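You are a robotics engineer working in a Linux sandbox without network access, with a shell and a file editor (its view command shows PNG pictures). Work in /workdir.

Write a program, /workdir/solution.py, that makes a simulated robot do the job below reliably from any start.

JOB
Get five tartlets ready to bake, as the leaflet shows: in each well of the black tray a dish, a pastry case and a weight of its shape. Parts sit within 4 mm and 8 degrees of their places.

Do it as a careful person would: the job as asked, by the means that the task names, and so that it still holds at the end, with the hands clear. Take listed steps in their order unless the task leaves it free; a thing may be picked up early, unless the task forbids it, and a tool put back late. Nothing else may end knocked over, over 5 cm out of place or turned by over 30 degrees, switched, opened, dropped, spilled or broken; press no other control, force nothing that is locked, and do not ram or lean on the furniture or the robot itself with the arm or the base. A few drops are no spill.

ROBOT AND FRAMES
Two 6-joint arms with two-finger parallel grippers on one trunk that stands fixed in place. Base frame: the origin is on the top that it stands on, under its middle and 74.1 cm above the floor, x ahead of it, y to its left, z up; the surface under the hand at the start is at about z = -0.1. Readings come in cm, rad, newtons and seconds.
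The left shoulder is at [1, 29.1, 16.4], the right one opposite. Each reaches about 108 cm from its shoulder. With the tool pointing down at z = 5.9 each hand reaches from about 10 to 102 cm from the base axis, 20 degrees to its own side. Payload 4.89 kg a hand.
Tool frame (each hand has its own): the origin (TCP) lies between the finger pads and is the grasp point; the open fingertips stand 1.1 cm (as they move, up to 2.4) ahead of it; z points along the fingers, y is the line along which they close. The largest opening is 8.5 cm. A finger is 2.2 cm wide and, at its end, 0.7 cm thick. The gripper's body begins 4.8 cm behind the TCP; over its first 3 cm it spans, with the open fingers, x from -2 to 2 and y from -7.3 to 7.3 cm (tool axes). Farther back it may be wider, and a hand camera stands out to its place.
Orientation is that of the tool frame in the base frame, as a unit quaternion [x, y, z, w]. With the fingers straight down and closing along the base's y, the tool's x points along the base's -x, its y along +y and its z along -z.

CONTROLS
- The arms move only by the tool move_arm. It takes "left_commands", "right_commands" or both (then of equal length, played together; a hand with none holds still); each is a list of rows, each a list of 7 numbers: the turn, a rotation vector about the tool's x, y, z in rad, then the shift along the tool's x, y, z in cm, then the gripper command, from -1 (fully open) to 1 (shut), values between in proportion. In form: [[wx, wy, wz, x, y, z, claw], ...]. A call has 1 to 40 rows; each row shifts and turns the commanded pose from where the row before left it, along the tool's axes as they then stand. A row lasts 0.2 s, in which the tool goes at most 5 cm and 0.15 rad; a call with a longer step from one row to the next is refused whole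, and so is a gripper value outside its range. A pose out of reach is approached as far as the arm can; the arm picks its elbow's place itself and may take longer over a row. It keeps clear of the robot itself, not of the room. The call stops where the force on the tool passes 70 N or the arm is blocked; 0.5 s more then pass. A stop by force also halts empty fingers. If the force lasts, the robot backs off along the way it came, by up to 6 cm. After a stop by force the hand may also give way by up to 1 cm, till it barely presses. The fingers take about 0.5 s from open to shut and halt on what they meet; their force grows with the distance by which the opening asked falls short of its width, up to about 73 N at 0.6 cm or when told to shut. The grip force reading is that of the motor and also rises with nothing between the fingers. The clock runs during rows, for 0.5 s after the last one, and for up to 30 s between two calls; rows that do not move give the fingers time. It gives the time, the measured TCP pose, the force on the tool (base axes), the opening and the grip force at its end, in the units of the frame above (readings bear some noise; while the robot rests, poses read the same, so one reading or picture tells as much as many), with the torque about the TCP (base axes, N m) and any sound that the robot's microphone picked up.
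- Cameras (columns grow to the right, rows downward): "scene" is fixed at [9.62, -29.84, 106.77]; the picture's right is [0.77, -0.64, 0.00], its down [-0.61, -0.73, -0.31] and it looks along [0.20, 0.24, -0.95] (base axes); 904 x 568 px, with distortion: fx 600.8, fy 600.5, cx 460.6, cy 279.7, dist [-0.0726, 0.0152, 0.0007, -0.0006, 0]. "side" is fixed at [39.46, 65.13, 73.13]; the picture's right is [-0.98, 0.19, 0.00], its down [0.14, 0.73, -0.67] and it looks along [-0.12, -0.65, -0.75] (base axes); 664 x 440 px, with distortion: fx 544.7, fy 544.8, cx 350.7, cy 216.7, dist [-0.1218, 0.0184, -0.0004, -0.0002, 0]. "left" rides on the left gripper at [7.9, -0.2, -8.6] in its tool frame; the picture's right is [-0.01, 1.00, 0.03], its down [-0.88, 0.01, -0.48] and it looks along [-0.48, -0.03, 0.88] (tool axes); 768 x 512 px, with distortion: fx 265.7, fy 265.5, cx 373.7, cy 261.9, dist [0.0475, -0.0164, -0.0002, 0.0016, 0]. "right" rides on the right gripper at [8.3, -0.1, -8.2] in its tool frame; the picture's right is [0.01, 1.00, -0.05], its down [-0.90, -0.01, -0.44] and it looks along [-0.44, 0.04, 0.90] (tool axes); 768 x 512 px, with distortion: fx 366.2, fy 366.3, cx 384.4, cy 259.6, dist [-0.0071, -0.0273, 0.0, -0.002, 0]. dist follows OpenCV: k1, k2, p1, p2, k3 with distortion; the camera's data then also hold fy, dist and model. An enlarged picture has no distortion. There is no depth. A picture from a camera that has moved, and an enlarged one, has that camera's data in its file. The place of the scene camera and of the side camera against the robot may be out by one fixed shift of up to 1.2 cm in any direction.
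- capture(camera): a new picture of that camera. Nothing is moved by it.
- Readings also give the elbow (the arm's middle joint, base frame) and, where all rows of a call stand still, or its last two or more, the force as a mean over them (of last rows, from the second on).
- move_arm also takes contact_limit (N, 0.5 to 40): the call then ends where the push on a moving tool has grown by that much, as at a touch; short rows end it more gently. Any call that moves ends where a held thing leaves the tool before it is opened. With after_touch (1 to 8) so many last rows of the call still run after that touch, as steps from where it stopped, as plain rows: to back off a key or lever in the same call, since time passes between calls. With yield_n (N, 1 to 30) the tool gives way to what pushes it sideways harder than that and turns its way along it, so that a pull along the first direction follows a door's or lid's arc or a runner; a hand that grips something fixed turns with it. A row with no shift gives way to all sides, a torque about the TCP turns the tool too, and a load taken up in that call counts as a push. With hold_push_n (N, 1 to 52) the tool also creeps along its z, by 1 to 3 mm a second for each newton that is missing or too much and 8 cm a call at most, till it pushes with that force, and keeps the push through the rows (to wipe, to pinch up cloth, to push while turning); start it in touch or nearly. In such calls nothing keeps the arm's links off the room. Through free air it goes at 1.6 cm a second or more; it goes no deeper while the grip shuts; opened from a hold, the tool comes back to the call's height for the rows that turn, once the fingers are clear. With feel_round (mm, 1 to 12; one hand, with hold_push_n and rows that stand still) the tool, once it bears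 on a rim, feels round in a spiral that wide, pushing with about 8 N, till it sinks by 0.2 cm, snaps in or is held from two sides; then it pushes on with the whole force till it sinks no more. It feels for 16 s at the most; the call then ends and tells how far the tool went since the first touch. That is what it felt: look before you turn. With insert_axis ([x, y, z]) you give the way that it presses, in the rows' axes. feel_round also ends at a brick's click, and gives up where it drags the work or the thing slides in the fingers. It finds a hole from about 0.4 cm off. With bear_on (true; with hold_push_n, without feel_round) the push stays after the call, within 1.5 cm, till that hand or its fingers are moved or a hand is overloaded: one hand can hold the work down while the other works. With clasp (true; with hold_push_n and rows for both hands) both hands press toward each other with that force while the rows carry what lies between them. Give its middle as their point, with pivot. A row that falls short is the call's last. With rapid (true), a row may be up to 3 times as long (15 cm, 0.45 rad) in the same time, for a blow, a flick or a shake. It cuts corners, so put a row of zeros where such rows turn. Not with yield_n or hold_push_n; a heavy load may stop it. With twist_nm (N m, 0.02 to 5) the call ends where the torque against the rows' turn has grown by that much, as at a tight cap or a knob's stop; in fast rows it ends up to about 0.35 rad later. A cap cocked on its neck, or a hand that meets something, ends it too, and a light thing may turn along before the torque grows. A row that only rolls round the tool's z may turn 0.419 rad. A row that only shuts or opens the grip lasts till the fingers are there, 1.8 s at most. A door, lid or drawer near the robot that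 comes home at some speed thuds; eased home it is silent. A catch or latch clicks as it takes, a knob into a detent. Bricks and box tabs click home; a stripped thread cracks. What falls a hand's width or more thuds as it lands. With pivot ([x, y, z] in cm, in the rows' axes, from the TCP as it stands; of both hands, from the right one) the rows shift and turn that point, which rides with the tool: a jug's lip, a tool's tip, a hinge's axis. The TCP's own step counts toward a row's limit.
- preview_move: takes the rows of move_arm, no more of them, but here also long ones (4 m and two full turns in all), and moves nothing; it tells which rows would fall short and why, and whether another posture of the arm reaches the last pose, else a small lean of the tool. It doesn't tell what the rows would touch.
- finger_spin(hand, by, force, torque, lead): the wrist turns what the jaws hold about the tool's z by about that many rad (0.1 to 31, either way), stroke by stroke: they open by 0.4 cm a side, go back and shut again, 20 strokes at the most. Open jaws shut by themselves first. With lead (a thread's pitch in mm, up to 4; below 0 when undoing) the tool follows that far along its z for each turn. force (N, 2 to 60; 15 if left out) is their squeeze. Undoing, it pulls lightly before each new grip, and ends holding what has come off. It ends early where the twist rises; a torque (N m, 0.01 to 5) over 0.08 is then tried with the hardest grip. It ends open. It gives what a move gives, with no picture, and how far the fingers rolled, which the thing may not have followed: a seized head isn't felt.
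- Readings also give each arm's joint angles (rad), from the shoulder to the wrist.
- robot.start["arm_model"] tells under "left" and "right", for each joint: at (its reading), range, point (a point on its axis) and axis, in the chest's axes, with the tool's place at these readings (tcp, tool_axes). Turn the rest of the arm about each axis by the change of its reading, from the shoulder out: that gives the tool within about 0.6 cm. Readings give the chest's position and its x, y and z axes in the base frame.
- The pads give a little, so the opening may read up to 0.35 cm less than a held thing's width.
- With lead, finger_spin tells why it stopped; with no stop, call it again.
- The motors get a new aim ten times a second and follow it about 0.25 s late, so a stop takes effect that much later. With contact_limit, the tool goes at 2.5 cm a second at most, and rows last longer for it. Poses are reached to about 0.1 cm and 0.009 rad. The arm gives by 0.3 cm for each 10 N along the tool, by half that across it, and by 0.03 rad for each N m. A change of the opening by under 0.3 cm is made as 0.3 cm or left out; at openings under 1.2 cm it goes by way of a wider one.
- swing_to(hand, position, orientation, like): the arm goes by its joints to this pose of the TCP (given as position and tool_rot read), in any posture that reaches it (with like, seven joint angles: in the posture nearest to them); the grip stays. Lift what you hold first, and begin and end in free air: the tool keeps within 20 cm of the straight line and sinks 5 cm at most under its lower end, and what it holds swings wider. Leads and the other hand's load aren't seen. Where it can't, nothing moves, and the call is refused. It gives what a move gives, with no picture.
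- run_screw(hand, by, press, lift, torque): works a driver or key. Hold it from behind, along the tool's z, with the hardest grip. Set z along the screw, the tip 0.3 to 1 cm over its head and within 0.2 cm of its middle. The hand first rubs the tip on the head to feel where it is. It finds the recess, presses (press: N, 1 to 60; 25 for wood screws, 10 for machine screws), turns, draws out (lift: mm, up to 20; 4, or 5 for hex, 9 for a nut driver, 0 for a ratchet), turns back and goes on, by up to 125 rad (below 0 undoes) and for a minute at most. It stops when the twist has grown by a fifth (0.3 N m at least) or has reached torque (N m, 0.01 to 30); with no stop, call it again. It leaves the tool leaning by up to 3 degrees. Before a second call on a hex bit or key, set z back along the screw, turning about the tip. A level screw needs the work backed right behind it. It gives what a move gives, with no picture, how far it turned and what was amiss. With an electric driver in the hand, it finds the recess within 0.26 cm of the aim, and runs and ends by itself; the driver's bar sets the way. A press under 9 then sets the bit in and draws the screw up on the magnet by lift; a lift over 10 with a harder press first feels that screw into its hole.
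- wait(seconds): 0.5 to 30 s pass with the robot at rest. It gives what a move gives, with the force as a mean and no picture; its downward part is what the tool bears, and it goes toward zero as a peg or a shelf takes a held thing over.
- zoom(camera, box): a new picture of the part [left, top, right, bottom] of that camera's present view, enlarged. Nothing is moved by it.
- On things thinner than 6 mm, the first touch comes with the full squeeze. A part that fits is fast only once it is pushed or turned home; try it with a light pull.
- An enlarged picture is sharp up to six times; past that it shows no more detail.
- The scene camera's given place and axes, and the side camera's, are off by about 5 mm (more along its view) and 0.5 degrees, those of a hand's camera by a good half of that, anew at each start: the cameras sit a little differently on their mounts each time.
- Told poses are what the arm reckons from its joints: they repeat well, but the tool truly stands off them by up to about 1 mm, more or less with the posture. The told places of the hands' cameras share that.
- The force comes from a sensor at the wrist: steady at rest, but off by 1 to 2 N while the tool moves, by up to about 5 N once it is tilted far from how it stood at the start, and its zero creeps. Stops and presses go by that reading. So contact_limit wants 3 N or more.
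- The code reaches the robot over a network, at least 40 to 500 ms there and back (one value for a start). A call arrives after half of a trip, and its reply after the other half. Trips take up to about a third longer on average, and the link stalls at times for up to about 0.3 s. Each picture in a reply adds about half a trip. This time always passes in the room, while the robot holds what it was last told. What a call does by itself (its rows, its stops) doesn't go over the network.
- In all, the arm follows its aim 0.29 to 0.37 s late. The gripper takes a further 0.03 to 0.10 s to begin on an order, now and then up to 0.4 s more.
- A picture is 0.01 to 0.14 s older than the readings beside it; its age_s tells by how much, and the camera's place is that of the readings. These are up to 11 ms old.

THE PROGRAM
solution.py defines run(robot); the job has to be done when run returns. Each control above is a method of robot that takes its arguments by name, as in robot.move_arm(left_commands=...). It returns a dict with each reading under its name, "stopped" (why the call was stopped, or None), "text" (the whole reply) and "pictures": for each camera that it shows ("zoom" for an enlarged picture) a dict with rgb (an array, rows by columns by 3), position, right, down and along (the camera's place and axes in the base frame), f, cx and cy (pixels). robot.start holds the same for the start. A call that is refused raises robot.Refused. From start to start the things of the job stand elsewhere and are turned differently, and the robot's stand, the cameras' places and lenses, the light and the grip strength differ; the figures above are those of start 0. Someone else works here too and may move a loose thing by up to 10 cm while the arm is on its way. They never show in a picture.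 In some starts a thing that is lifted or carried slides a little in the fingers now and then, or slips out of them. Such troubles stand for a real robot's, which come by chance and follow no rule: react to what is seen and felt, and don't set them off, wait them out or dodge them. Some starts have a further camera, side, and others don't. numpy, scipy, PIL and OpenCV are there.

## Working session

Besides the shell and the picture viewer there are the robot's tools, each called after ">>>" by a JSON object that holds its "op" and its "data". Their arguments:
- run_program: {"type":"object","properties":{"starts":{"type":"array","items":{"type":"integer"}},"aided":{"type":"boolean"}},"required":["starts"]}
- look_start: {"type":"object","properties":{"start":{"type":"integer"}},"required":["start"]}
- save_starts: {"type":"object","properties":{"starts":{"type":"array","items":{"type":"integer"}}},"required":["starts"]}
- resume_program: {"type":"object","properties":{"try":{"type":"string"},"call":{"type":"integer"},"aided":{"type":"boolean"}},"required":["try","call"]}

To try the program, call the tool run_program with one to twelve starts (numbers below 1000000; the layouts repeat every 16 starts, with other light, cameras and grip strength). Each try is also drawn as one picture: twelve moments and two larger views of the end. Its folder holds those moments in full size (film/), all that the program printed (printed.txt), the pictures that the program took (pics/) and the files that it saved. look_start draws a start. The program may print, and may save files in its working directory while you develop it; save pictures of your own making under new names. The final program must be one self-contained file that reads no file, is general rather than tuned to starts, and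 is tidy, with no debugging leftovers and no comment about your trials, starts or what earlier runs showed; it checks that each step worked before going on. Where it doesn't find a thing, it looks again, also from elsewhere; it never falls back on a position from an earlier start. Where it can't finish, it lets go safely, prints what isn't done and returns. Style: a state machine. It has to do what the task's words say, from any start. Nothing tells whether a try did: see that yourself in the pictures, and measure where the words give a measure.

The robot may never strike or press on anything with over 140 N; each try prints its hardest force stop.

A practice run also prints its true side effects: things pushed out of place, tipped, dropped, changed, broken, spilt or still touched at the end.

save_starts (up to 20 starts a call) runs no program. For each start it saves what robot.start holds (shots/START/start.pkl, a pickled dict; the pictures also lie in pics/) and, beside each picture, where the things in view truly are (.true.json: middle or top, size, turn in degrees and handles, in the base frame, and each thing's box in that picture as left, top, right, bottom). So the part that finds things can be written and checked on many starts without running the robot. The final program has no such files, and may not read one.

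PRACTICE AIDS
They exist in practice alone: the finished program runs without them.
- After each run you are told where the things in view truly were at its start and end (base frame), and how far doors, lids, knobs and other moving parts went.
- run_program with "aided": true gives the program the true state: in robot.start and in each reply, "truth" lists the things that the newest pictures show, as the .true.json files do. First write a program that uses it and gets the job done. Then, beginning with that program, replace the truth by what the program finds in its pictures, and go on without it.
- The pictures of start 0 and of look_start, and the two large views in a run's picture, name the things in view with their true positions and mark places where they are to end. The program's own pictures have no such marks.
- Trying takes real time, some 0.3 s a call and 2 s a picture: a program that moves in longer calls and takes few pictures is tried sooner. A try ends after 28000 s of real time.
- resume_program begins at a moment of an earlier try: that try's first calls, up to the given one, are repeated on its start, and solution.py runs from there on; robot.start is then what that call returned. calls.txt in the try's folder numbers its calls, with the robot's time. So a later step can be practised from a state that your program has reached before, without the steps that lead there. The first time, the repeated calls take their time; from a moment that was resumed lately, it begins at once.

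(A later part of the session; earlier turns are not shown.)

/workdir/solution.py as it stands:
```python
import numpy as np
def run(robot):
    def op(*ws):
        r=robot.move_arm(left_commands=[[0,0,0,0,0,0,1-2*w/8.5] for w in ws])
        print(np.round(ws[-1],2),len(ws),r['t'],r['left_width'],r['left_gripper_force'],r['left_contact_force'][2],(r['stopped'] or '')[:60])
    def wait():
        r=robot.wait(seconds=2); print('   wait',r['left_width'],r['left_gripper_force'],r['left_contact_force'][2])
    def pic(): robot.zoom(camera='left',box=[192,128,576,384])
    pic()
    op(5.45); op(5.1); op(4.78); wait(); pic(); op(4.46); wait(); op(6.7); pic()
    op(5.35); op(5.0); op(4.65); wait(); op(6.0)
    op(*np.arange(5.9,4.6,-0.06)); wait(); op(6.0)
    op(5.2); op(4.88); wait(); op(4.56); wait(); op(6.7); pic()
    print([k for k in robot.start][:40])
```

View /workdir/dev/a.png

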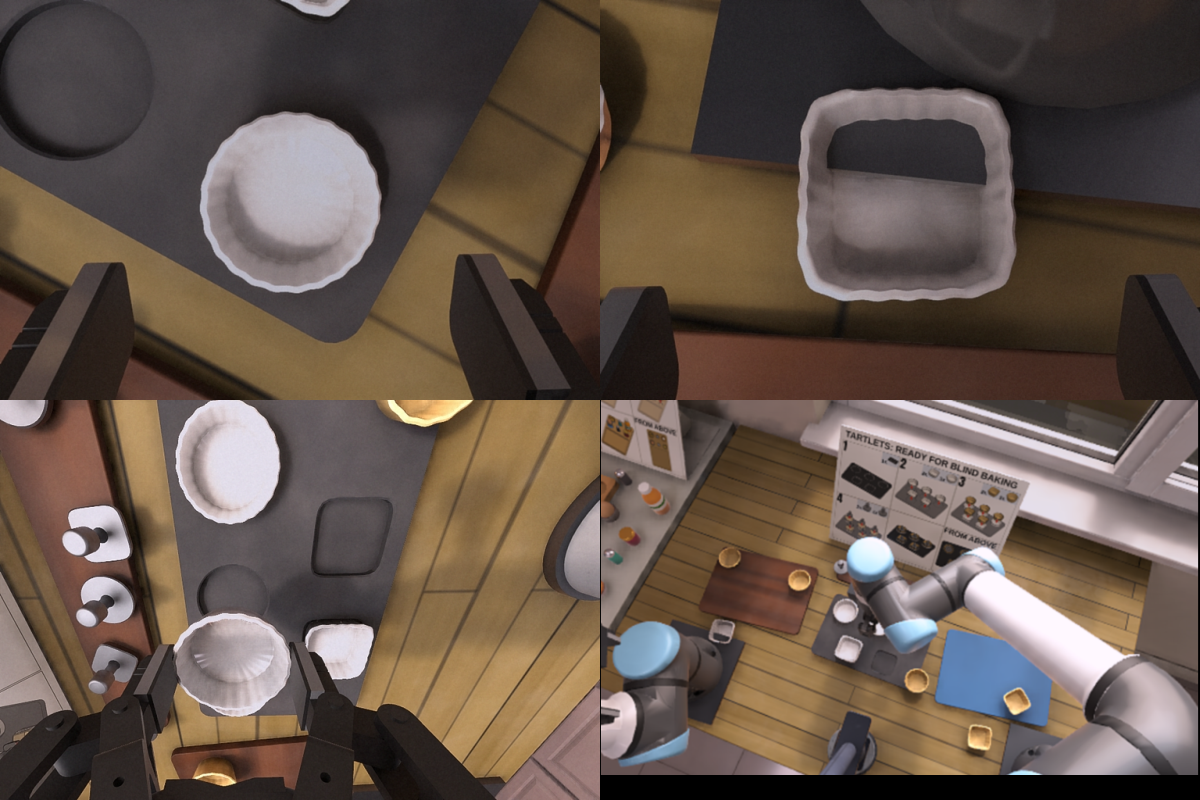

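```bash
cd /workdir && cat mk.sh && wc -l src/* dev/*.py && cat src/a_things.py src/b_vision.py
```

```text
#!/bin/bash
# mk.sh [final | extra dev files]
cd /workdir
if [ "$1" = final ]; then cat src/[a-f]_*.py > solution.py; else cat src/[a-f]_*.py dev/rec.py dev/trace.py "$@" > solution.py; fi
python3 -m py_compile solution.py && rm -rf __pycache__
  181 src/a_things.py
  172 src/b_vision.py
  151 src/c_find.py
  225 src/d_arm.py
  215 src/e_plan.py
  283 src/f_job.py
   27 dev/c0.py
   18 dev/c1.py
   19 dev/c2.py
   21 dev/d0.py
   12 dev/d1.py
   27 dev/d2.py
   18 dev/e0.py
   36 dev/exp1.py
   23 dev/exp2.py
   33 dev/exp3.py
   21 dev/exp4.py
   26 dev/exp5.py
   29 dev/exp_base.py
   10 dev/hook1.py
   38 dev/k0.py
   14 dev/k1.py
   29 dev/k2.py
   44 dev/k3.py
   56 dev/lib.py
   27 dev/m0.py
   12 dev/mont.py
   30 dev/p0.py
   22 dev/rec.py
   14 dev/t1.py
   34 dev/trace.py
    8 dev/util.py
   23 dev/v0.py
 1898 total
"""Gets five tartlets ready to bake: a dish, a pastry case and a weight in each well of the tray.

The hand cameras find every thing by fitting its outline to the edges in their pictures. A planner
picks the arm and the grasp, and a state machine (class Job) does the leaflet's steps in their order
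and checks each one. Lengths are in cm, angles in rad, and poses are 4 x 4 matrices in the base frame.
"""
import itertools
from dataclasses import dataclass, field
from enum import Enum, auto

import cv2
import numpy as np
from scipy.ndimage import gaussian_filter1d, maximum_filter
from scipy.optimize import least_squares
from scipy.spatial.transform import Rotation

# ---------------------------------------------------------------------------------------------
# Poses
# ---------------------------------------------------------------------------------------------

X, Y, Z = np.eye(3)


def pose_of(position=(0, 0, 0), turn=(0, 0, 0)):
    """The pose (or stack of poses) with this position and rotation vector."""
    position, turn = np.broadcast_arrays(np.asarray(position, float), np.asarray(turn, float))
    pose = np.tile(np.eye(4), position.shape[:-1] + (1, 1))
    pose[..., :3, :3] = Rotation.from_rotvec(turn.copy()).as_matrix()
    pose[..., :3, 3] = position
    return pose


def tool_pose(position, yaw, lean=0.0):
    """A tool that points down; a positive lean, about its closing axis, raises its camera."""
    return pose_of(position, np.multiply.outer(yaw, Z)) @ pose_of(turn=np.multiply.outer(np.pi + lean, Y))


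def shifted(pose, shift):
    return pose_of(shift) @ pose


def transform(pose, points):
    return points @ np.swapaxes(pose[..., :3, :3], -1, -2) + pose[..., None, :3, 3]


def between(a, b):
    """Pose b as seen from pose a."""
    return np.linalg.inv(a) @ b


def turn_of(pose):
    return Rotation.from_matrix(pose[..., :3, :3]).as_rotvec()


def yaw_of(pose):
    return np.arctan2(pose[..., 1, 0] - pose[..., 0, 1], pose[..., 0, 0] + pose[..., 1, 1])


def tilt_of(pose):
    return np.arccos(np.clip(np.abs(pose[..., 2, 2]), 0, 1))


def levelled(pose):
    return pose_of(pose[:3, 3], yaw_of(pose) * Z)


def wrap(angle, period=2 * np.pi):
    return (angle + period / 2) % period - period / 2


def norm(vectors):
    return np.linalg.norm(vectors, axis=-1)


def apart(a, b):
    """The distance between two poses, seen from above."""
    return norm(a[..., :2, 3] - b[..., :2, 3])


def segment_distance(points, a, b):
    along = np.sum((points - a) * (b - a), -1) / np.sum((b - a) ** 2, -1)
    return norm(points - a - np.clip(along, 0, 1)[..., None] * (b - a))


def outline_distance(xy, half, radius):
    """Signed distance to a rectangle with round corners (a circle, if radius equals half)."""
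    q = np.abs(xy) - half + np.asarray(radius)[..., None]
    return norm(np.maximum(q, 0)) + np.minimum(q.max(-1), 0) - radius


# ---------------------------------------------------------------------------------------------
# The things of the job. Each has its origin in the middle of its top.
# ---------------------------------------------------------------------------------------------

EDGE = np.dtype([("point", float, 3), ("normal", float, 3), ("centre", float, 3), ("half", float, 2),
                 ("radius", float), ("bright", float), ("trust", float), ("slopes", float, 2)])
ALL_ROUND, FAR_SIDE = (-np.inf, np.inf), (0.0, np.inf)


def outline(centre, half, radius, count, bright, trust=1.0, slopes=ALL_ROUND):
    """Points along a level outline. bright is +1 if it is lighter inside, -1 if darker, 0 if either.

    A point counts while the line of sight, going down, runs outward over it within the range of slopes.
    """
    radius = min(radius, np.min(half))
    angle = np.linspace(0, 2 * np.pi, 361) + 1e-6
    normal = np.c_[np.cos(angle), np.sin(angle)]
    point = np.sign(normal) * (np.asarray(half) - radius) + radius * normal
    arc = np.r_[0, np.cumsum(norm(np.diff(point, axis=0)))]
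    at = (np.arange(count) + 0.5) * arc[-1] / count
    edges = np.zeros(count, EDGE)
    for axis in (0, 1):
        edges["point"][:, axis] = np.interp(at, arc, point[:, axis])
        edges["normal"][:, axis] = np.interp(at, arc, normal[:, axis])
    edges["point"] += centre
    edges["centre"], edges["half"], edges["radius"] = centre, half, radius
    edges["bright"], edges["trust"], edges["slopes"] = bright, trust, slopes
    return edges


NO_BALLS = np.zeros((0, 4))


@dataclass(eq=False)
class Model:
    layer: str
    shape: str
    height: float
    edges: np.ndarray
    solids: list                  # prisms as (half width, corner radius, bottom, top); the widest first
    grip_width: float = 0.0
    blockers: np.ndarray = field(default_factory=NO_BALLS.copy)    # balls that can hide its own edges

    @property
    def name(self):
        return f"{self.shape} {self.layer}"

    @property
    def half(self):
        return self.solids[0][0]


def cup_model(layer, shape, width, height):
    """A tapered cup: its rim from outside, the near rim from inside, and its foot where that shows."""
    half, taper = width / 2, 0.6
    corner = half if shape == "round" else 1.1
    edges = np.r_[outline((0, 0, -0.14), half - 0.02, corner - 0.02, 64, +1),
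                  outline((0, 0, -0.04), half - 0.24, corner - 0.1, 64, -1, 0.8, (-np.inf, 0.1)),
                  outline((0, 0, -height), half - taper, corner - taper, 56, 0, 0.8, (-np.inf, -0.38))]
    return Model(layer, shape, height, edges, [(half, corner, -height, 0)], width)


def weight_model(shape, width):
    half, height, plate, knob = width / 2, 3.8, -2.92, 0.75
    corner = half if shape == "round" else 0.85
    edges = np.r_[outline((0, 0, plate), half - 0.05, corner - 0.05, 64, +1),
                  outline((0, 0, 0), knob - 0.09, knob - 0.09, 24, +1, trust=0.7)]
    blockers = np.array([[0, 0, z, 0.85] for z in (-0.5, -1.0, -1.5)] + [[0, 0, -2.4, 0.55]])
    return Model("weight", shape, height, edges, [(half, corner, -height, plate), (knob, knob, plate, 0)],
                 2 * knob, blockers)


def tray_model(filled=()):
    """The tray; what stands in the filled wells hides their edges, and some of its own."""
    mouths = [outline((x, y, 0), *WELL_MOUTH[shape], 24, -1, trust=0.6, slopes=FAR_SIDE)
              for well, (shape, x, y) in enumerate(WELLS) if well not in filled]
    edges = np.concatenate([outline((0, 0, 0), TRAY_HALF, 1.3, 110, -1, slopes=FAR_SIDE), *mouths])
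    blockers = np.reshape([(*WELLS[well][1:], 0.8, 3.1) for well in filled], (-1, 4))
    return Model("tray", "black", 1.1, edges, [(TRAY_HALF, 1.3, -1.1, 0)], blockers=blockers)


LAYERS = ("dish", "case", "weight")
MODELS = {(model.layer, model.shape): model for model in (
    cup_model("dish", "round", 5.9, 2.0), cup_model("dish", "square", 5.5, 2.0),
    cup_model("case", "round", 5.4, 2.4), cup_model("case", "square", 5.0, 2.4),
    weight_model("round", 3.9), weight_model("square", 3.5))}
SEAT_HEIGHT = {"dish": 1.33, "case": 2.08, "weight": 3.86}      # of a seated part's top over the tray's
WELLS = (("round", -8.8, 4.2), ("round", 0.0, 4.2), ("round", 8.8, 4.2),
         ("square", -4.4, -4.2), ("square", 4.4, -4.2))
WELL_MOUTH = {"round": (2.76, 2.76), "square": (2.57, 0.9)}     # half width and corner radius
TRAY_HALF = np.array([13.0, 8.0])


# ---------------------------------------------------------------------------------------------
# Fitting outlines to pictures
# ---------------------------------------------------------------------------------------------

EDGE_NOISE = 0.05


def camera_pose(picture):
    axes = np.array([picture["right"], picture["down"], picture["along"]], float).T
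    return pose_of(picture["position"], Rotation.from_matrix(axes).as_rotvec())


def spread(across, up, tilt, yaw):
    """How far a pose may be off: along its own axes, then about them."""
    return np.array([across, across, up, tilt, tilt, yaw], float)


class View:
    """An enlarged picture (which has no distortion) and the pose of its camera."""

    def __init__(self, picture, pose, blockers=NO_BALLS, cast=0.05):
        self.image = cv2.GaussianBlur(np.log(np.asarray(picture["rgb"], np.float32) + 25), (0, 0), 0.7)
        self.focal, self.centre = picture["f"], np.array([picture["cx"], picture["cy"]]) - 0.5
        self.pose, self.blockers, self.cast = pose, blockers, cast

    @property
    def eye(self):
        return self.pose[:3, 3]

    def project(self, points):
        local = (points - self.eye) @ self.pose[:3, :3]
        return local[..., :2] / np.maximum(local[..., 2:], 1e-3) * self.focal + self.centre

    def covers(self, points):
        pixels = self.project(points)
        return np.all((pixels > 2) & (pixels < np.array(self.image.shape[1::-1]) - 3), -1)

    def shows(self, points, blockers=NO_BALLS):
        """Which points lie in the picture and behind none of the blocking balls."""
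        balls = np.r_[self.blockers, blockers]
        crossed = segment_distance(balls[:, :3], self.eye, points[:, None]) < balls[:, 3]
        outside = norm(points[:, None] - balls[:, :3]) > balls[:, 3] + 0.3
        return self.covers(points) & ~np.any(crossed & outside, 1)

    def colours(self, points):
        """The logarithm of the colour at these points in space."""
        pixels = self.project(points).reshape(len(points), -1, 2).astype(np.float32)
        return cv2.remap(self.image, pixels, None, cv2.INTER_LINEAR,
                         borderMode=cv2.BORDER_REPLICATE).reshape(points.shape)

    def slide(self, point, height):
        """The point at this height that looks the same as the given one."""
        return self.eye + (point - self.eye) * (height - self.eye[2]) / (point[2] - self.eye[2])


@dataclass(eq=False)
class Sighting:
    """A model as fitted to one view. score is the share of its visible outline that edges confirm."""
    model: Model
    view: View
    pose: np.ndarray
    score: float = 0.0
    visible: float = 0.0
    edges: np.ndarray = None
    rays: np.ndarray = None
    weights: np.ndarray = None


def misfit(edges, pose, scale, eye, rays):
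    """How far outside its outline each ray passes."""
    start, rays = (eye - pose[:3, 3]) @ pose[:3, :3] / scale - edges["centre"], rays @ pose[:3, :3]
    hit = start[:, :2] - rays[:, :2] * (start[:, 2] / np.minimum(rays[:, 2], -1e-3))[:, None]
    return outline_distance(hit, edges["half"], edges["radius"])


def find_edges(view, points, normals, tangents, bright, reach):
    """The four strongest edges that cross each normal within reach: their offsets and strengths."""
    step = max(0.02, 0.5 * np.median(norm(points - view.eye)) / view.focal)
    offsets = np.arange(-reach - 4 * step, reach + 4 * step, step)
    lanes = np.array([-2, -1, 0, 1, 2])[:, None] * 1.5 * step
    colours = np.exp(view.colours(points[:, None, None] + offsets[:, None, None] * normals[:, None, None]
                                  + lanes * tangents[:, None, None]))
    across = gaussian_filter1d(colours.mean(2), 1.2, axis=1, order=1)
    along = gaussian_filter1d(colours[:, :, 3] - colours[:, :, 1], 1.2, axis=1) / 3
    contrast, faint = norm(across) + 1e-4, 0.015 * colours.mean((2, 3))
    agrees = -across.sum(-1) / (np.sqrt(3) * contrast) * bright[:, None]
    strength = contrast / (contrast + faint) * contrast ** 2 / (contrast ** 2 + 2 * norm(along) ** 2)
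    strength *= np.clip(1 + 0.7 * agrees, 0.3, 1)
    before, here, after = contrast[:, :-2], contrast[:, 1:-1], contrast[:, 2:]
    strength = strength[:, 1:-1] * ((here > before) & (here >= after))
    exact = offsets[1:-1] + step * np.clip(0.5 * (after - before) / (2 * here - before - after + 1e-9), -1, 1)
    best = np.argsort(-strength, 1)[:, :4]
    return np.take_along_axis(exact, best, 1), np.take_along_axis(strength, best, 1)


def best_change(slopes, offsets, strengths, trust, done, limits, guesses):
    """The change of pose that the edges support best, and each point's edge and support after it.

    Each guess starts from a few edges drawn at random, and then settles on the edges near it.
    """
    count = len(slopes)
    rng = np.random.default_rng(0)
    rows = np.arange(count)
    outer = (slopes[:, :, None] * slopes[:, None]).reshape(count, -1)

    def solve(weights, targets, noise):
        pull = (noise / limits) ** 2
        matrix = (weights @ outer).reshape(-1, 6, 6) + np.diag(pull)
        return np.linalg.solve(matrix, (-(weights * targets) @ slopes - pull * done)[..., None])[..., 0]

    def support(changes, noise):
        near = strengths * np.exp(-0.5 * ((offsets + (changes @ slopes.T)[..., None]) / noise) ** 2)
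        return offsets[rows, near.argmax(-1)], near.max(-1)

    drawn = (strengths ** 2 * rng.random((guesses,) + strengths.shape)).argmax(-1)
    chosen = rng.random((guesses, count)) < rng.uniform(3, 9, (guesses, 1)) * trust / trust.sum()
    chosen[0] = False
    changes = solve(chosen * 1.0, offsets[rows, drawn], 2 * EDGE_NOISE)
    changes[0] = 0
    for noise in EDGE_NOISE * np.array([2, 1.5, 1.5, 1, 1]):
        targets, weights = support(changes, noise)
        changes = solve(weights * trust, targets, 2 * noise)
    targets, weights = support(changes, 1.3 * EDGE_NOISE)
    merit = weights @ trust / trust.sum() - 0.01 * np.sum(((done + changes) / limits) ** 2, 1)
    best = merit.argmax()
    return changes[best], targets[best], weights[best]


def match(view, model, pose, limits, reach, scale=1.0, guesses=150):
    """Fits the model to the edges that lie within reach of its outline at the given pose."""
    done = np.zeros(6)
    for reach, guesses in ((reach, guesses), (min(reach, 0.4), guesses // 3), (0.2, 1)):
        placed = pose @ np.diag([scale, scale, scale, 1])
        points, normals = transform(placed, model.edges["point"]), model.edges["normal"] @ pose[:3, :3].T
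        slope = np.sum(normals * (points - view.eye), 1) / np.maximum((view.eye - points) @ pose[:3, 2], 1e-3)
        clear = (slope > model.edges["slopes"][:, 0]) & (slope < model.edges["slopes"][:, 1])
        seen = clear & view.shows(points, np.c_[transform(placed, model.blockers[:, :3]), model.blockers[:, 3]])
        if seen.sum() < 16:
            return Sighting(model, view, pose)
        edges, points, normals = model.edges[seen], points[seen], normals[seen]
        offsets, strengths = find_edges(view, points, normals, np.cross(pose[:3, 2], normals),
                                        edges["bright"], reach)
        probes = pose @ pose_of(1e-3 * np.eye(7, 3), 1e-3 * np.eye(7, 3, -3))
        misfits = np.array([misfit(edges, probe, scale, view.eye, points - view.eye) for probe in probes])
        change, targets, weights = best_change((misfits[:6] - misfits[6]).T / 1e-3, offsets, strengths,
                                               edges["trust"], done, limits, guesses)
        done += change
        pose = pose @ pose_of(change[:3], change[3:])
    weights = weights * edges["trust"]
    return Sighting(model, view, pose, weights.sum() / edges["trust"].sum(), seen.sum() / clear.sum(),
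                    edges, points + targets[:, None] * normals - view.eye, weights)


def fuse(sightings, pose, limits, scale, scale_limit):
    """The pose and size that suit several sightings of one thing. Each camera may be a little off."""
    def unpack(x):
        return pose @ pose_of(x[:3] * limits[:3], x[3:6] * limits[3:]), scale + x[6] * scale_limit

    def residuals(x):
        misfits = misfit(edges, *unpack(x), eyes + x[7:].reshape(-1, 3)[owner] * doubts, rays)
        return np.r_[x, np.arcsinh(misfits / EDGE_NOISE) * weights]

    owner = np.repeat(range(len(sightings)), [len(sighting.edges) for sighting in sightings])
    edges = np.concatenate([sighting.edges for sighting in sightings])
    rays = np.concatenate([sighting.rays for sighting in sightings])
    weights = np.concatenate([np.sqrt(sighting.weights) / 2 for sighting in sightings])
    eyes = np.array([sighting.view.eye for sighting in sightings])[owner]
    doubts = 1.2e-4 * norm(eyes - pose[:3, 3])[:, None] ** 2
    start = np.zeros(7 + 3 * len(sightings))
    return unpack(least_squares(residuals, start, method="lm", ftol=1e-4, max_nfev=20 * len(start)).x)
```

```bash
cd /workdir && cat src/c_find.py src/d_arm.py
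```

```text
# ---------------------------------------------------------------------------------------------
# Finding things
# ---------------------------------------------------------------------------------------------

LEAST_SCORE = 0.42
PASTRY_WARMTH = 0.22


def propose(view, model, area, count):
    """Level poses within the area at which the view, seen from above, has edges like the model's."""
    is_tray = model.layer == "tray"
    cell = 0.3 if is_tray else 0.12
    turns = np.radians({"round": [0], "square": range(0, 90, 10)}.get(model.shape, range(0, 360, 4)))
    edges = model.edges[(model.edges["trust"] == 1) | is_tray][::2]
    margin = int(norm(edges["point"][:, :2]).max() / cell) + 2
    xs, ys = (np.arange(low - margin * cell, high + margin * cell, cell) for low, high in area.T)
    top = model.height + (-0.5 if is_tray else 0.3)
    grid = np.stack(np.broadcast_arrays(xs[:, None], ys, top + edges["point"][0, 2]), -1)
    by_x, by_y = np.gradient(cv2.GaussianBlur(view.colours(grid), (0, 0), 0.8), axis=(0, 1))
    doubled = np.sum((by_x + 1j * by_y) ** 2, -1) * view.covers(grid)
    doubled /= np.abs(doubled) + 0.04 * np.sqrt(np.abs(doubled)) + 1e-9
    channels = [cv2.dilate(np.maximum(np.real(doubled * np.exp(-2j * np.pi * k / 12)), 0).astype(np.float32),
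                           np.ones((3, 3))) ** 2 for k in range(12)]
    rows, columns = len(xs) - 2 * margin, len(ys) - 2 * margin
    best, best_turn = np.zeros((2, rows, columns), np.float32)
    for turn in turns:
        offsets = np.rint(transform(pose_of(turn=turn * Z), edges["point"])[:, :2] / cell).astype(int) + margin
        kinds = np.rint((np.arctan2(edges["normal"][:, 1], edges["normal"][:, 0]) + turn) * 12 / np.pi).astype(int)
        score = sum(channels[kind % 12][i:i + rows, j:j + columns] for (i, j), kind in zip(offsets, kinds))
        best_turn[score > best] = turn
        best = np.maximum(best, score)
    peaks = np.argwhere((best == maximum_filter(best, int(3 / cell))) & (best > 0.12 * len(edges)))
    peaks = sorted(peaks, key=lambda peak: -best[tuple(peak)])[:count]
    return [pose_of((xs[i + margin], ys[j + margin], top), best_turn[i, j] * Z) for i, j in peaks]


def warmth(sighting):
    """How much more red than blue the thing is within its main outline; about 0 for white and grey."""
    edges, view = sighting.model.edges[sighting.model.edges["trust"] == 1], sighting.view
    inside = np.concatenate([edges["centre"] + share * (edges["point"] - edges["centre"]) for share in (0.5, 0.75)])
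    points = transform(sighting.pose, inside)
    shown = view.shows(points)
    colours = view.colours(points[shown] if shown.any() else points)
    return np.percentile(colours[:, 0] - colours[:, 2], 65) - view.cast


def convincing(sighting, least_visible):
    return (sighting.visible > least_visible and sighting.score > LEAST_SCORE
            and (warmth(sighting) > PASTRY_WARMTH) == (sighting.model.layer == "case"))


def detect(view, models, area):
    """Sightings of all things of these models that the view shows within the area."""
    found = []
    for model in models:
        count, limits = (2, spread(0.6, 1.0, 0.005, 0.05)) if model.layer == "tray" else (8, spread(0.6, 1.2, 0.2, 0.1))
        sightings = [match(view, model, pose, limits, 0.9) for pose in propose(view, model, area, count)]
        found += [sighting for sighting in sightings if convincing(sighting, 0.7)]
    return found


@dataclass(eq=False)
class Thing:
    """A part or the tray. It keeps its sightings since it last moved, and the grasps that failed on it."""
    model: Model
    pose: np.ndarray
    scale: float = 1.0
    sightings: list = field(default_factory=list)
    failed_grasps: list = field(default_factory=list)

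    @property
    def evidence(self):
        return sum(sighting.score - 0.35 for sighting in self.sightings)

    @property
    def middle(self):
        return transform(self.pose, self.model.edges["centre"][:1])[0]

    def surroundings(self, margin):
        """The corners of a box round it."""
        half = np.max(self.model.half) + margin
        return self.pose[:3, 3] + list(itertools.product((-half, half), (-half, half), (-self.model.height, 0)))

    def gap_to(self, sighting):
        """How far from this thing the sighting seems to be."""
        seen = transform(sighting.pose, sighting.model.edges["centre"][:1])[0]
        return norm(sighting.view.slide(seen, self.middle[2]) - self.middle)

    def fused(self, sightings, pose):
        """The pose and size by these sightings. What is nearly level is taken as level."""
        size = (1.0, 0.015) if len(sightings) > 2 else (self.scale, 0.002)
        pose, scale = fuse(sightings, pose, spread(1, 1, 0.2, 0.2), *size)
        if tilt_of(pose) < 0.08:
            return fuse(sightings, levelled(pose), spread(1, 1, 5e-4, 0.2), *size)
        return pose, scale

    def settle(self):
        self.pose, self.scale = self.fused(self.sightings, self.pose)

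    def refit(self):
        """Fits a part anew, from level and from a tilt to each side, and keeps what suits all views best."""
        def fit(pose):
            scale, sightings = self.scale, []
            for limits, reach in ((spread(0.5, 0.5, 0.04, 0.1), 0.8), (spread(0.1, 0.15, 0.015, 0.02), 0.3)):
                sightings = [match(view, self.model, pose, limits, reach, scale, int(60 * reach)) for view in views]
                sightings = [sighting for sighting in sightings if sighting.score > 0.25]
                if sightings:
                    pose, scale = self.fused(sightings, pose)
            return sightings, pose, scale

        views = [sighting.view for sighting in self.sightings]
        upright = pose_of(-self.model.edges["centre"][0], yaw_of(self.pose) * Z)
        tilts = [0 * Z] + [0.35 * (np.cos(angle) * X + np.sin(angle) * Y) for angle in np.arange(8) * np.pi / 4]
        fits = [fit(self.pose)] + [fit(pose_of(self.middle, tilt) @ upright) for tilt in tilts]
        self.sightings, self.pose, self.scale = max(fits, key=lambda found: sum(each.score for each in found[0]))

    def track(self, view):
        """Looks for the thing near its known pose, and refines that. Tells whether it is there."""
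        is_tray = self.model.layer == "tray"
        limits = spread(0.4, 0.1, 0.002, 0.03) if is_tray else spread(0.4, 0.4, 0.12, 0.12)
        sighting = match(view, self.model, self.pose, limits, 0.9, self.scale)
        if not convincing(sighting, 0.2 if is_tray else 0.4):
            return False
        if self.gap_to(sighting) > 0.4 or norm(turn_of(between(self.pose, sighting.pose))) > limits[5]:
            self.pose, self.sightings = sighting.pose, []
        self.sightings = self.sightings[-4:] + [sighting]
        if is_tray or (len(self.sightings) > 2 and sighting.score > 0.6):
            self.settle()
        else:
            self.refit()
        return True


def gather(sightings):
    """The things behind sightings from several views, the surest first. No two parts share a place."""
    things = []
    for sighting in sorted(sightings, key=lambda sighting: -sighting.score):
        same = [thing for thing in things if thing.model is sighting.model and thing.gap_to(sighting) < 2.0]
        if not same:
            things.append(Thing(sighting.model, sighting.pose, sightings=[sighting]))
        elif all(other.view is not sighting.view for other in same[0].sightings):
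            if sighting.model.layer != "tray" or abs(yaw_of(between(same[0].pose, sighting.pose))) < 0.1:
                same[0].sightings.insert(0, sighting)
    kept = []
    for thing in sorted(things, key=lambda thing: -thing.evidence):
        rivals = [other for other in kept if (other.model.layer == "tray") == (thing.model.layer == "tray")]
        if all(other.gap_to(thing.sightings[-1]) > 2.0 for other in rivals):
            kept.append(thing)
    return kept


# ---------------------------------------------------------------------------------------------
# The arms
# ---------------------------------------------------------------------------------------------

SHOULDER_OFFSET, UPPER_ARM, FOREARM, FOREARM_OFFSET = 13.8, 42.5, 39.2, 0.7
WRIST_OFFSET, WRIST_LINK, TOOL_LENGTH = 13.4, 10.0, 24.2
FULL_OPENING, PAD_HALF_WIDTH = 8.5, 1.1
MAST = (13 * Z, np.array([-20.0, 0, 80]), 5.5)
TRUNK = ((-Z, 8 * Z, 5.5), (12 * Z - 8 * X, 12 * Z + 4.5 * X, 3.5), MAST)
MAX_ROWS, MAX_TURN = 40, 0.14

# The light side faces of the open finger pads, in a frame at the hand camera's place.
PAD_FRAME = np.array([[0, 0, 1, 8.0], [1, 0, 0, 0], [0, 1, 0, -8.5], [0, 0, 0, 1]])
PADS = Model("pads", "open", 0.0,
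             np.concatenate([outline((y, 7.585, -6.9), (0.255, 1.715), 0.02, 60, +1) for y in (-4.69, 4.69)]), [])


def fingertip(opening):
    """How far the fingertips stand ahead of the TCP at this opening."""
    return np.interp(opening, [1.2, 3.0, 4.3, 5.5, 7.0, 8.5], [2.41, 2.32, 2.18, 1.97, 1.61, 1.05])


def hand_balls(opening):
    """The hand's shape as balls (x, y, z, radius) in the tool frame."""
    tip, side = fingertip(opening), opening / 2
    finger = [(x, side + 0.35, tip - back, 0.4) for x in (-0.75, 0, 0.75) for back in (0.35, 1.0)]
    finger += [(x, side + 0.75, tip - back, 0.8) for x in (-0.4, 0.4) for back in (1.8, 3.0)]
    finger += [(0, side + 1.3, tip - 4.4, 1.4), (0, 0.6 * side + 3.0, -6.2, 2.0)]
    body = [(0, 0, -9, 4.2), (0, 0, -13, 4.2), (0, 0, -18, 4.5), (0, 0, -24, 5.0), (8.5, 0, -9.5, 3.0)]
    return np.r_[finger, np.multiply(finger, (1, -1, 1, 1)), body]


def line(a, b, count=8):
    """Poses on the straight way from a to b, both included."""
    share = np.linspace(0, 1, count)[:, None]
    change = between(a, b)
    return a @ pose_of(share * change[:3, 3], share * turn_of(change))


def arch(a, b, bend, long_way, count=28):
    """Poses on a bent way from one tool pose to another; the tool turns the short or the long way round."""
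    share = np.linspace(0, 1, count)[:, None]
    tilts = [np.cross(pose[:3, 2], Z) / np.sinc(tilt_of(pose) / np.pi) for pose in (a, b)]
    first, last = (yaw_of(pose_of(turn=-tilt) @ pose @ pose_of(turn=np.pi * Y)) for tilt, pose in zip(tilts, (a, b)))
    turn = wrap(last - first)
    turn -= long_way * np.copysign(2 * np.pi, turn)
    positions = a[:3, 3] + share * (b - a)[:3, 3] + np.sin(np.pi * share) ** 0.7 * bend
    return (pose_of(positions, tilts[0] + share * (tilts[1] - tilts[0]))
            @ tool_pose((0, 0, 0), first + share[:, 0] * turn))


def resample(path, step, turn, ease=False):
    """Poses along a path, no more than a step and a turn apart; ease starts and ends it gently."""
    moves = between(path[:-1], path[1:])
    shifts, turns = moves[:, :3, 3], turn_of(moves)
    effort = np.r_[0, np.cumsum(np.maximum(norm(shifts) / step, norm(turns) / turn) + 1e-9)]
    pace = np.ones(int(np.ceil(effort[-1])))
    if ease:
        pace = np.convolve(pace, np.ones(3))
    place = np.interp(np.r_[0, np.cumsum(pace)] / pace.sum() * effort[-1], effort, np.arange(len(path)))
    index = np.minimum(place.astype(int), len(moves) - 1)
    share = (place - index)[:, None]
    return path[index] @ pose_of(share * shifts[index], share * turns[index])


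class Camera:
    """Takes enlarged pictures of a region in space."""

    def __init__(self, robot, name):
        picture = robot.start["pictures"][name]
        self.robot, self.name, self.first_pose = robot, name, camera_pose(picture)
        self.focal, self.centre = picture["f"], np.array([picture["cx"], picture["cy"]])
        self.size = np.array(picture["rgb"].shape[1::-1])

    def enlarge(self, pose, points):
        """A picture of these points, from the camera standing at the given pose."""
        local = transform(np.linalg.inv(pose), points)
        pixels = np.clip(local[:, :2] / np.maximum(local[:, 2:], 1) * self.focal + self.centre, 0, self.size)
        half = self.size / 2 * np.clip(np.max(np.ptp(pixels, axis=0) / self.size), 0.25, 1)
        middle = np.clip((pixels.min(0) + pixels.max(0)) / 2, half, self.size - half)
        box = [int(round(value)) for value in np.r_[middle - half, middle + half]]
        return self.robot.zoom(camera=self.name, box=box)["pictures"]["zoom"]


class Arm:
    """One arm with its gripper and camera.

    aim is the tool pose that it was last told; load is a ball round what it holds, in the tool frame.
    """

    def __init__(self, robot, name):
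        model = robot.start["arm_model"][name]
        self.robot, self.name, self.reply = robot, name, robot.start
        self.hub = np.add(model["point"][0], robot.start["chest position"])
        self.inward = -np.sign(self.hub[1])
        self.ranges = np.delete(model["range"], 2, 0)
        self.aim, self.opening = self.measured, FULL_OPENING
        self.camera = Camera(robot, name)
        self.mount = between(self.measured, self.camera.first_pose)
        self.correction, self.cast, self.camera_measures = np.eye(4), 0.0, []
        self.ready_pose = tool_pose((36, -22 * self.inward, 30), 0.3 * self.inward)
        self.rest_pose = tool_pose((0, -23 * self.inward, 58), 1.1 * self.inward)
        self.other, self.load = None, NO_BALLS

    @property
    def measured(self):
        return pose_of(self.reply[f"{self.name}_position"],
                       Rotation.from_quat(self.reply[f"{self.name}_tool_rot"]).as_rotvec())

    @property
    def width(self):
        return self.reply[f"{self.name}_width"]

    @property
    def grip_force(self):
        return self.reply[f"{self.name}_gripper_force"]

    def posture(self, poses):
        """For each tool pose: the joint angles, the shoulder's axis, and the upper arm and forearm."""
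        tool_x, tool_z = poses[:, :3, 0], poses[:, :3, 2]
        wrist = poses[:, :3, 3] - TOOL_LENGTH * tool_z - self.hub
        heading = (np.arctan2(wrist[:, 1], wrist[:, 0])
                   - self.inward * np.arcsin(np.minimum(WRIST_OFFSET / norm(wrist[:, :2]), 1)))
        ahead = np.c_[np.cos(heading), np.sin(heading), 0 * heading]
        axis = self.inward * np.cross(Z, ahead)
        link = self.inward * np.cross(tool_z, axis)
        link /= norm(link)[:, None]
        out, up = np.sum((wrist - WRIST_LINK * link) * ahead, 1), (wrist - WRIST_LINK * link)[:, 2]
        elbow = np.arccos(np.clip((out ** 2 + up ** 2 - UPPER_ARM ** 2 - FOREARM ** 2)
                                  / (2 * UPPER_ARM * FOREARM), -1, 1))
        shoulder = np.arctan2(out, up) - np.arctan2(FOREARM * np.sin(elbow), UPPER_ARM + FOREARM * np.cos(elbow))
        pitch = np.arctan2(link[:, 2], np.sum(link * ahead, 1)) + shoulder + elbow
        swing = np.arccos(np.clip(-np.sum(axis * tool_z, 1), -1, 1))
        roll = np.arctan2(np.sum(np.cross(tool_x, link) * tool_z, 1), -np.sum(link * tool_x, 1))
        joints = np.c_[self.inward * heading, shoulder, elbow, pitch, swing, self.inward * roll]
        upper, fore = (length * (np.sin(angle)[:, None] * ahead + np.cos(angle)[:, None] * Z)
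                       for length, angle in ((UPPER_ARM, shoulder), (FOREARM, shoulder + elbow)))
        return joints, axis[:, None], upper[:, None], fore[:, None]

    def keep_out(self, axis, upper):
        """The capsules round this arm's foot, shoulder and upper arm that no hand may enter."""
        shoulder = self.hub + SHOULDER_OFFSET * axis
        return [(self.hub - 17.4 * Z, self.hub - 12 * Z, 10.5), (self.hub - 6.6 * Z, self.hub + Z, 8.5),
                (self.hub + 3 * axis, self.hub + 14.6 * axis, 8.2), (shoulder, shoulder + upper, 9.5)]

    def slack(self, poses, opening):
        """About how many cm each tool pose lies within the arm's reach, with the other arm at rest."""
        joints, axis, upper, fore = self.posture(poses)
        to_ends = np.minimum(joints - self.ranges[:, 0], self.ranges[:, 1] - joints).min(1)
        to_singular = np.minimum(joints[:, 2], np.pi / 2 - np.abs(joints[:, 4] - np.pi / 2)) - 0.4
        tip, knuckle = opening / 2 + 0.2, opening / 4 + 3.0
        balls = np.array([(0, tip, 0.4, 0.7), (0, -tip, 0.4, 0.7), (0, knuckle, -5.2, 1.8),
                          (0, -knuckle, -5.2, 1.8), (0, 0, -10.6, 4.9), (0, 0, -17, 3.7),
                          (0, 0, -TOOL_LENGTH, 3.9), (7.9, 0, -10.5, 1.2)])
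        hand = transform(poses, balls[:, :3])
        elbow = self.hub + upper + FOREARM_OFFSET * axis
        points = np.concatenate([hand, elbow + fore, elbow + fore + (WRIST_OFFSET - FOREARM_OFFSET) * axis], 1)
        radii = np.r_[balls[:, 3], 6.0, 4.3]
        resting = self.other.rest_pose[:3, 3]
        capsules = (self.keep_out(axis, upper) + [(resting + 4 * Z, resting + 25 * Z, 11.0), *TRUNK]
                    + self.other.keep_out(*self.other.posture(self.other.rest_pose[None])[1:3]))
        slacks = [(segment_distance(points, a, b) - radius - radii).min(1) for a, b, radius in capsules]
        slacks += [segment_distance(hand[:, -1:], elbow, elbow + fore)[:, 0] - 9.0,
                   segment_distance(self.hub + upper + SHOULDER_OFFSET * axis, *MAST[:2])[:, 0] - MAST[2] - 6.0,
                   20 * (to_ends - 0.05), 20 * to_singular, points[:, -2:, 2].min(1) - 14.0]
        return np.min(slacks, 0)

    def commands(self, poses):
        moves = between(poses[:-1], poses[1:])
        claw = np.full(len(moves), np.clip(1 - 2 * self.opening / FULL_OPENING, -1, 1))
        return {f"{self.name}_commands": np.c_[turn_of(moves), moves[:, :3, 3], claw].tolist()}

    def can_follow(self, path):
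        """Asks the robot whether it reaches all of a path that begins at the present aim."""
        poses = resample(path, 8.0, 0.4)[:MAX_ROWS + 1]
        return "fall short" not in self.robot.preview_move(**self.commands(poses))["text"]

    def follow(self, path, step=4.5, **options):
        """Moves along a path that begins at the present aim. Tells whether the tool got to its end."""
        poses = resample(path, step, MAX_TURN, ease=step > 1)
        for first in range(0, len(poses) - 1, MAX_ROWS):
            piece = poses[first:first + MAX_ROWS + 1]
            self.reply = self.robot.move_arm(**self.commands(piece), **options)
            error = between(piece[-1], self.measured)
            if self.reply["stopped"] or norm(error[:3, 3]) > 0.35 or norm(turn_of(error)) > 0.04:
                self.aim = self.measured
                return False
            self.aim = piece[-1]
        return True

    def go(self, pose, step=4.5, **options):
        return self.follow(line(self.aim, pose), step, **options)

    def set_opening(self, opening):
        opening = min(opening, FULL_OPENING)
        if abs(opening - self.opening) > 0.29:
            self.opening = opening
            self.reply = self.robot.move_arm(**self.commands(np.array([self.aim, self.aim])))

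    def look(self, points):
        """A view of these points by the hand's camera."""
        picture = self.camera.enlarge(self.measured @ self.mount, points)
        told = camera_pose(picture)
        balls = np.r_[hand_balls(self.width)[:-1], self.load]
        balls[:, :3] = transform(told @ np.linalg.inv(self.mount), balls[:, :3])
        return View(picture, told @ self.correction, balls, self.cast)

    def tool_in(self, view):
        """The tool's pose when the hand's camera took this view."""
        return view.pose @ np.linalg.inv(self.mount @ self.correction)

    def measure_camera(self):
        """Corrects the camera's told pose, and finds its colour cast, by how it sees the open fingers."""
        corners = np.array([[PAD_HALF_WIDTH, y, z] for y in (-5.8, 5.8) for z in (-3.2, 2.5)])
        view = self.look(transform(self.measured, corners))
        view.blockers = NO_BALLS
        pads = self.tool_in(view) @ PAD_FRAME
        sighting = match(view, PADS, pads, spread(0.35, 0.35, 0.004, 0.004), 1.2, guesses=300)
        if sighting.score > 0.6:
            found = self.correction @ between(view.pose, pads @ between(sighting.pose, view.pose))
            self.camera_measures.append(np.r_[found[:3, 3], turn_of(found), view.cast + warmth(sighting)])
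            typical = np.median(self.camera_measures, 0)
            self.correction, self.cast = pose_of(typical[:3], typical[3:6]), typical[6]
```

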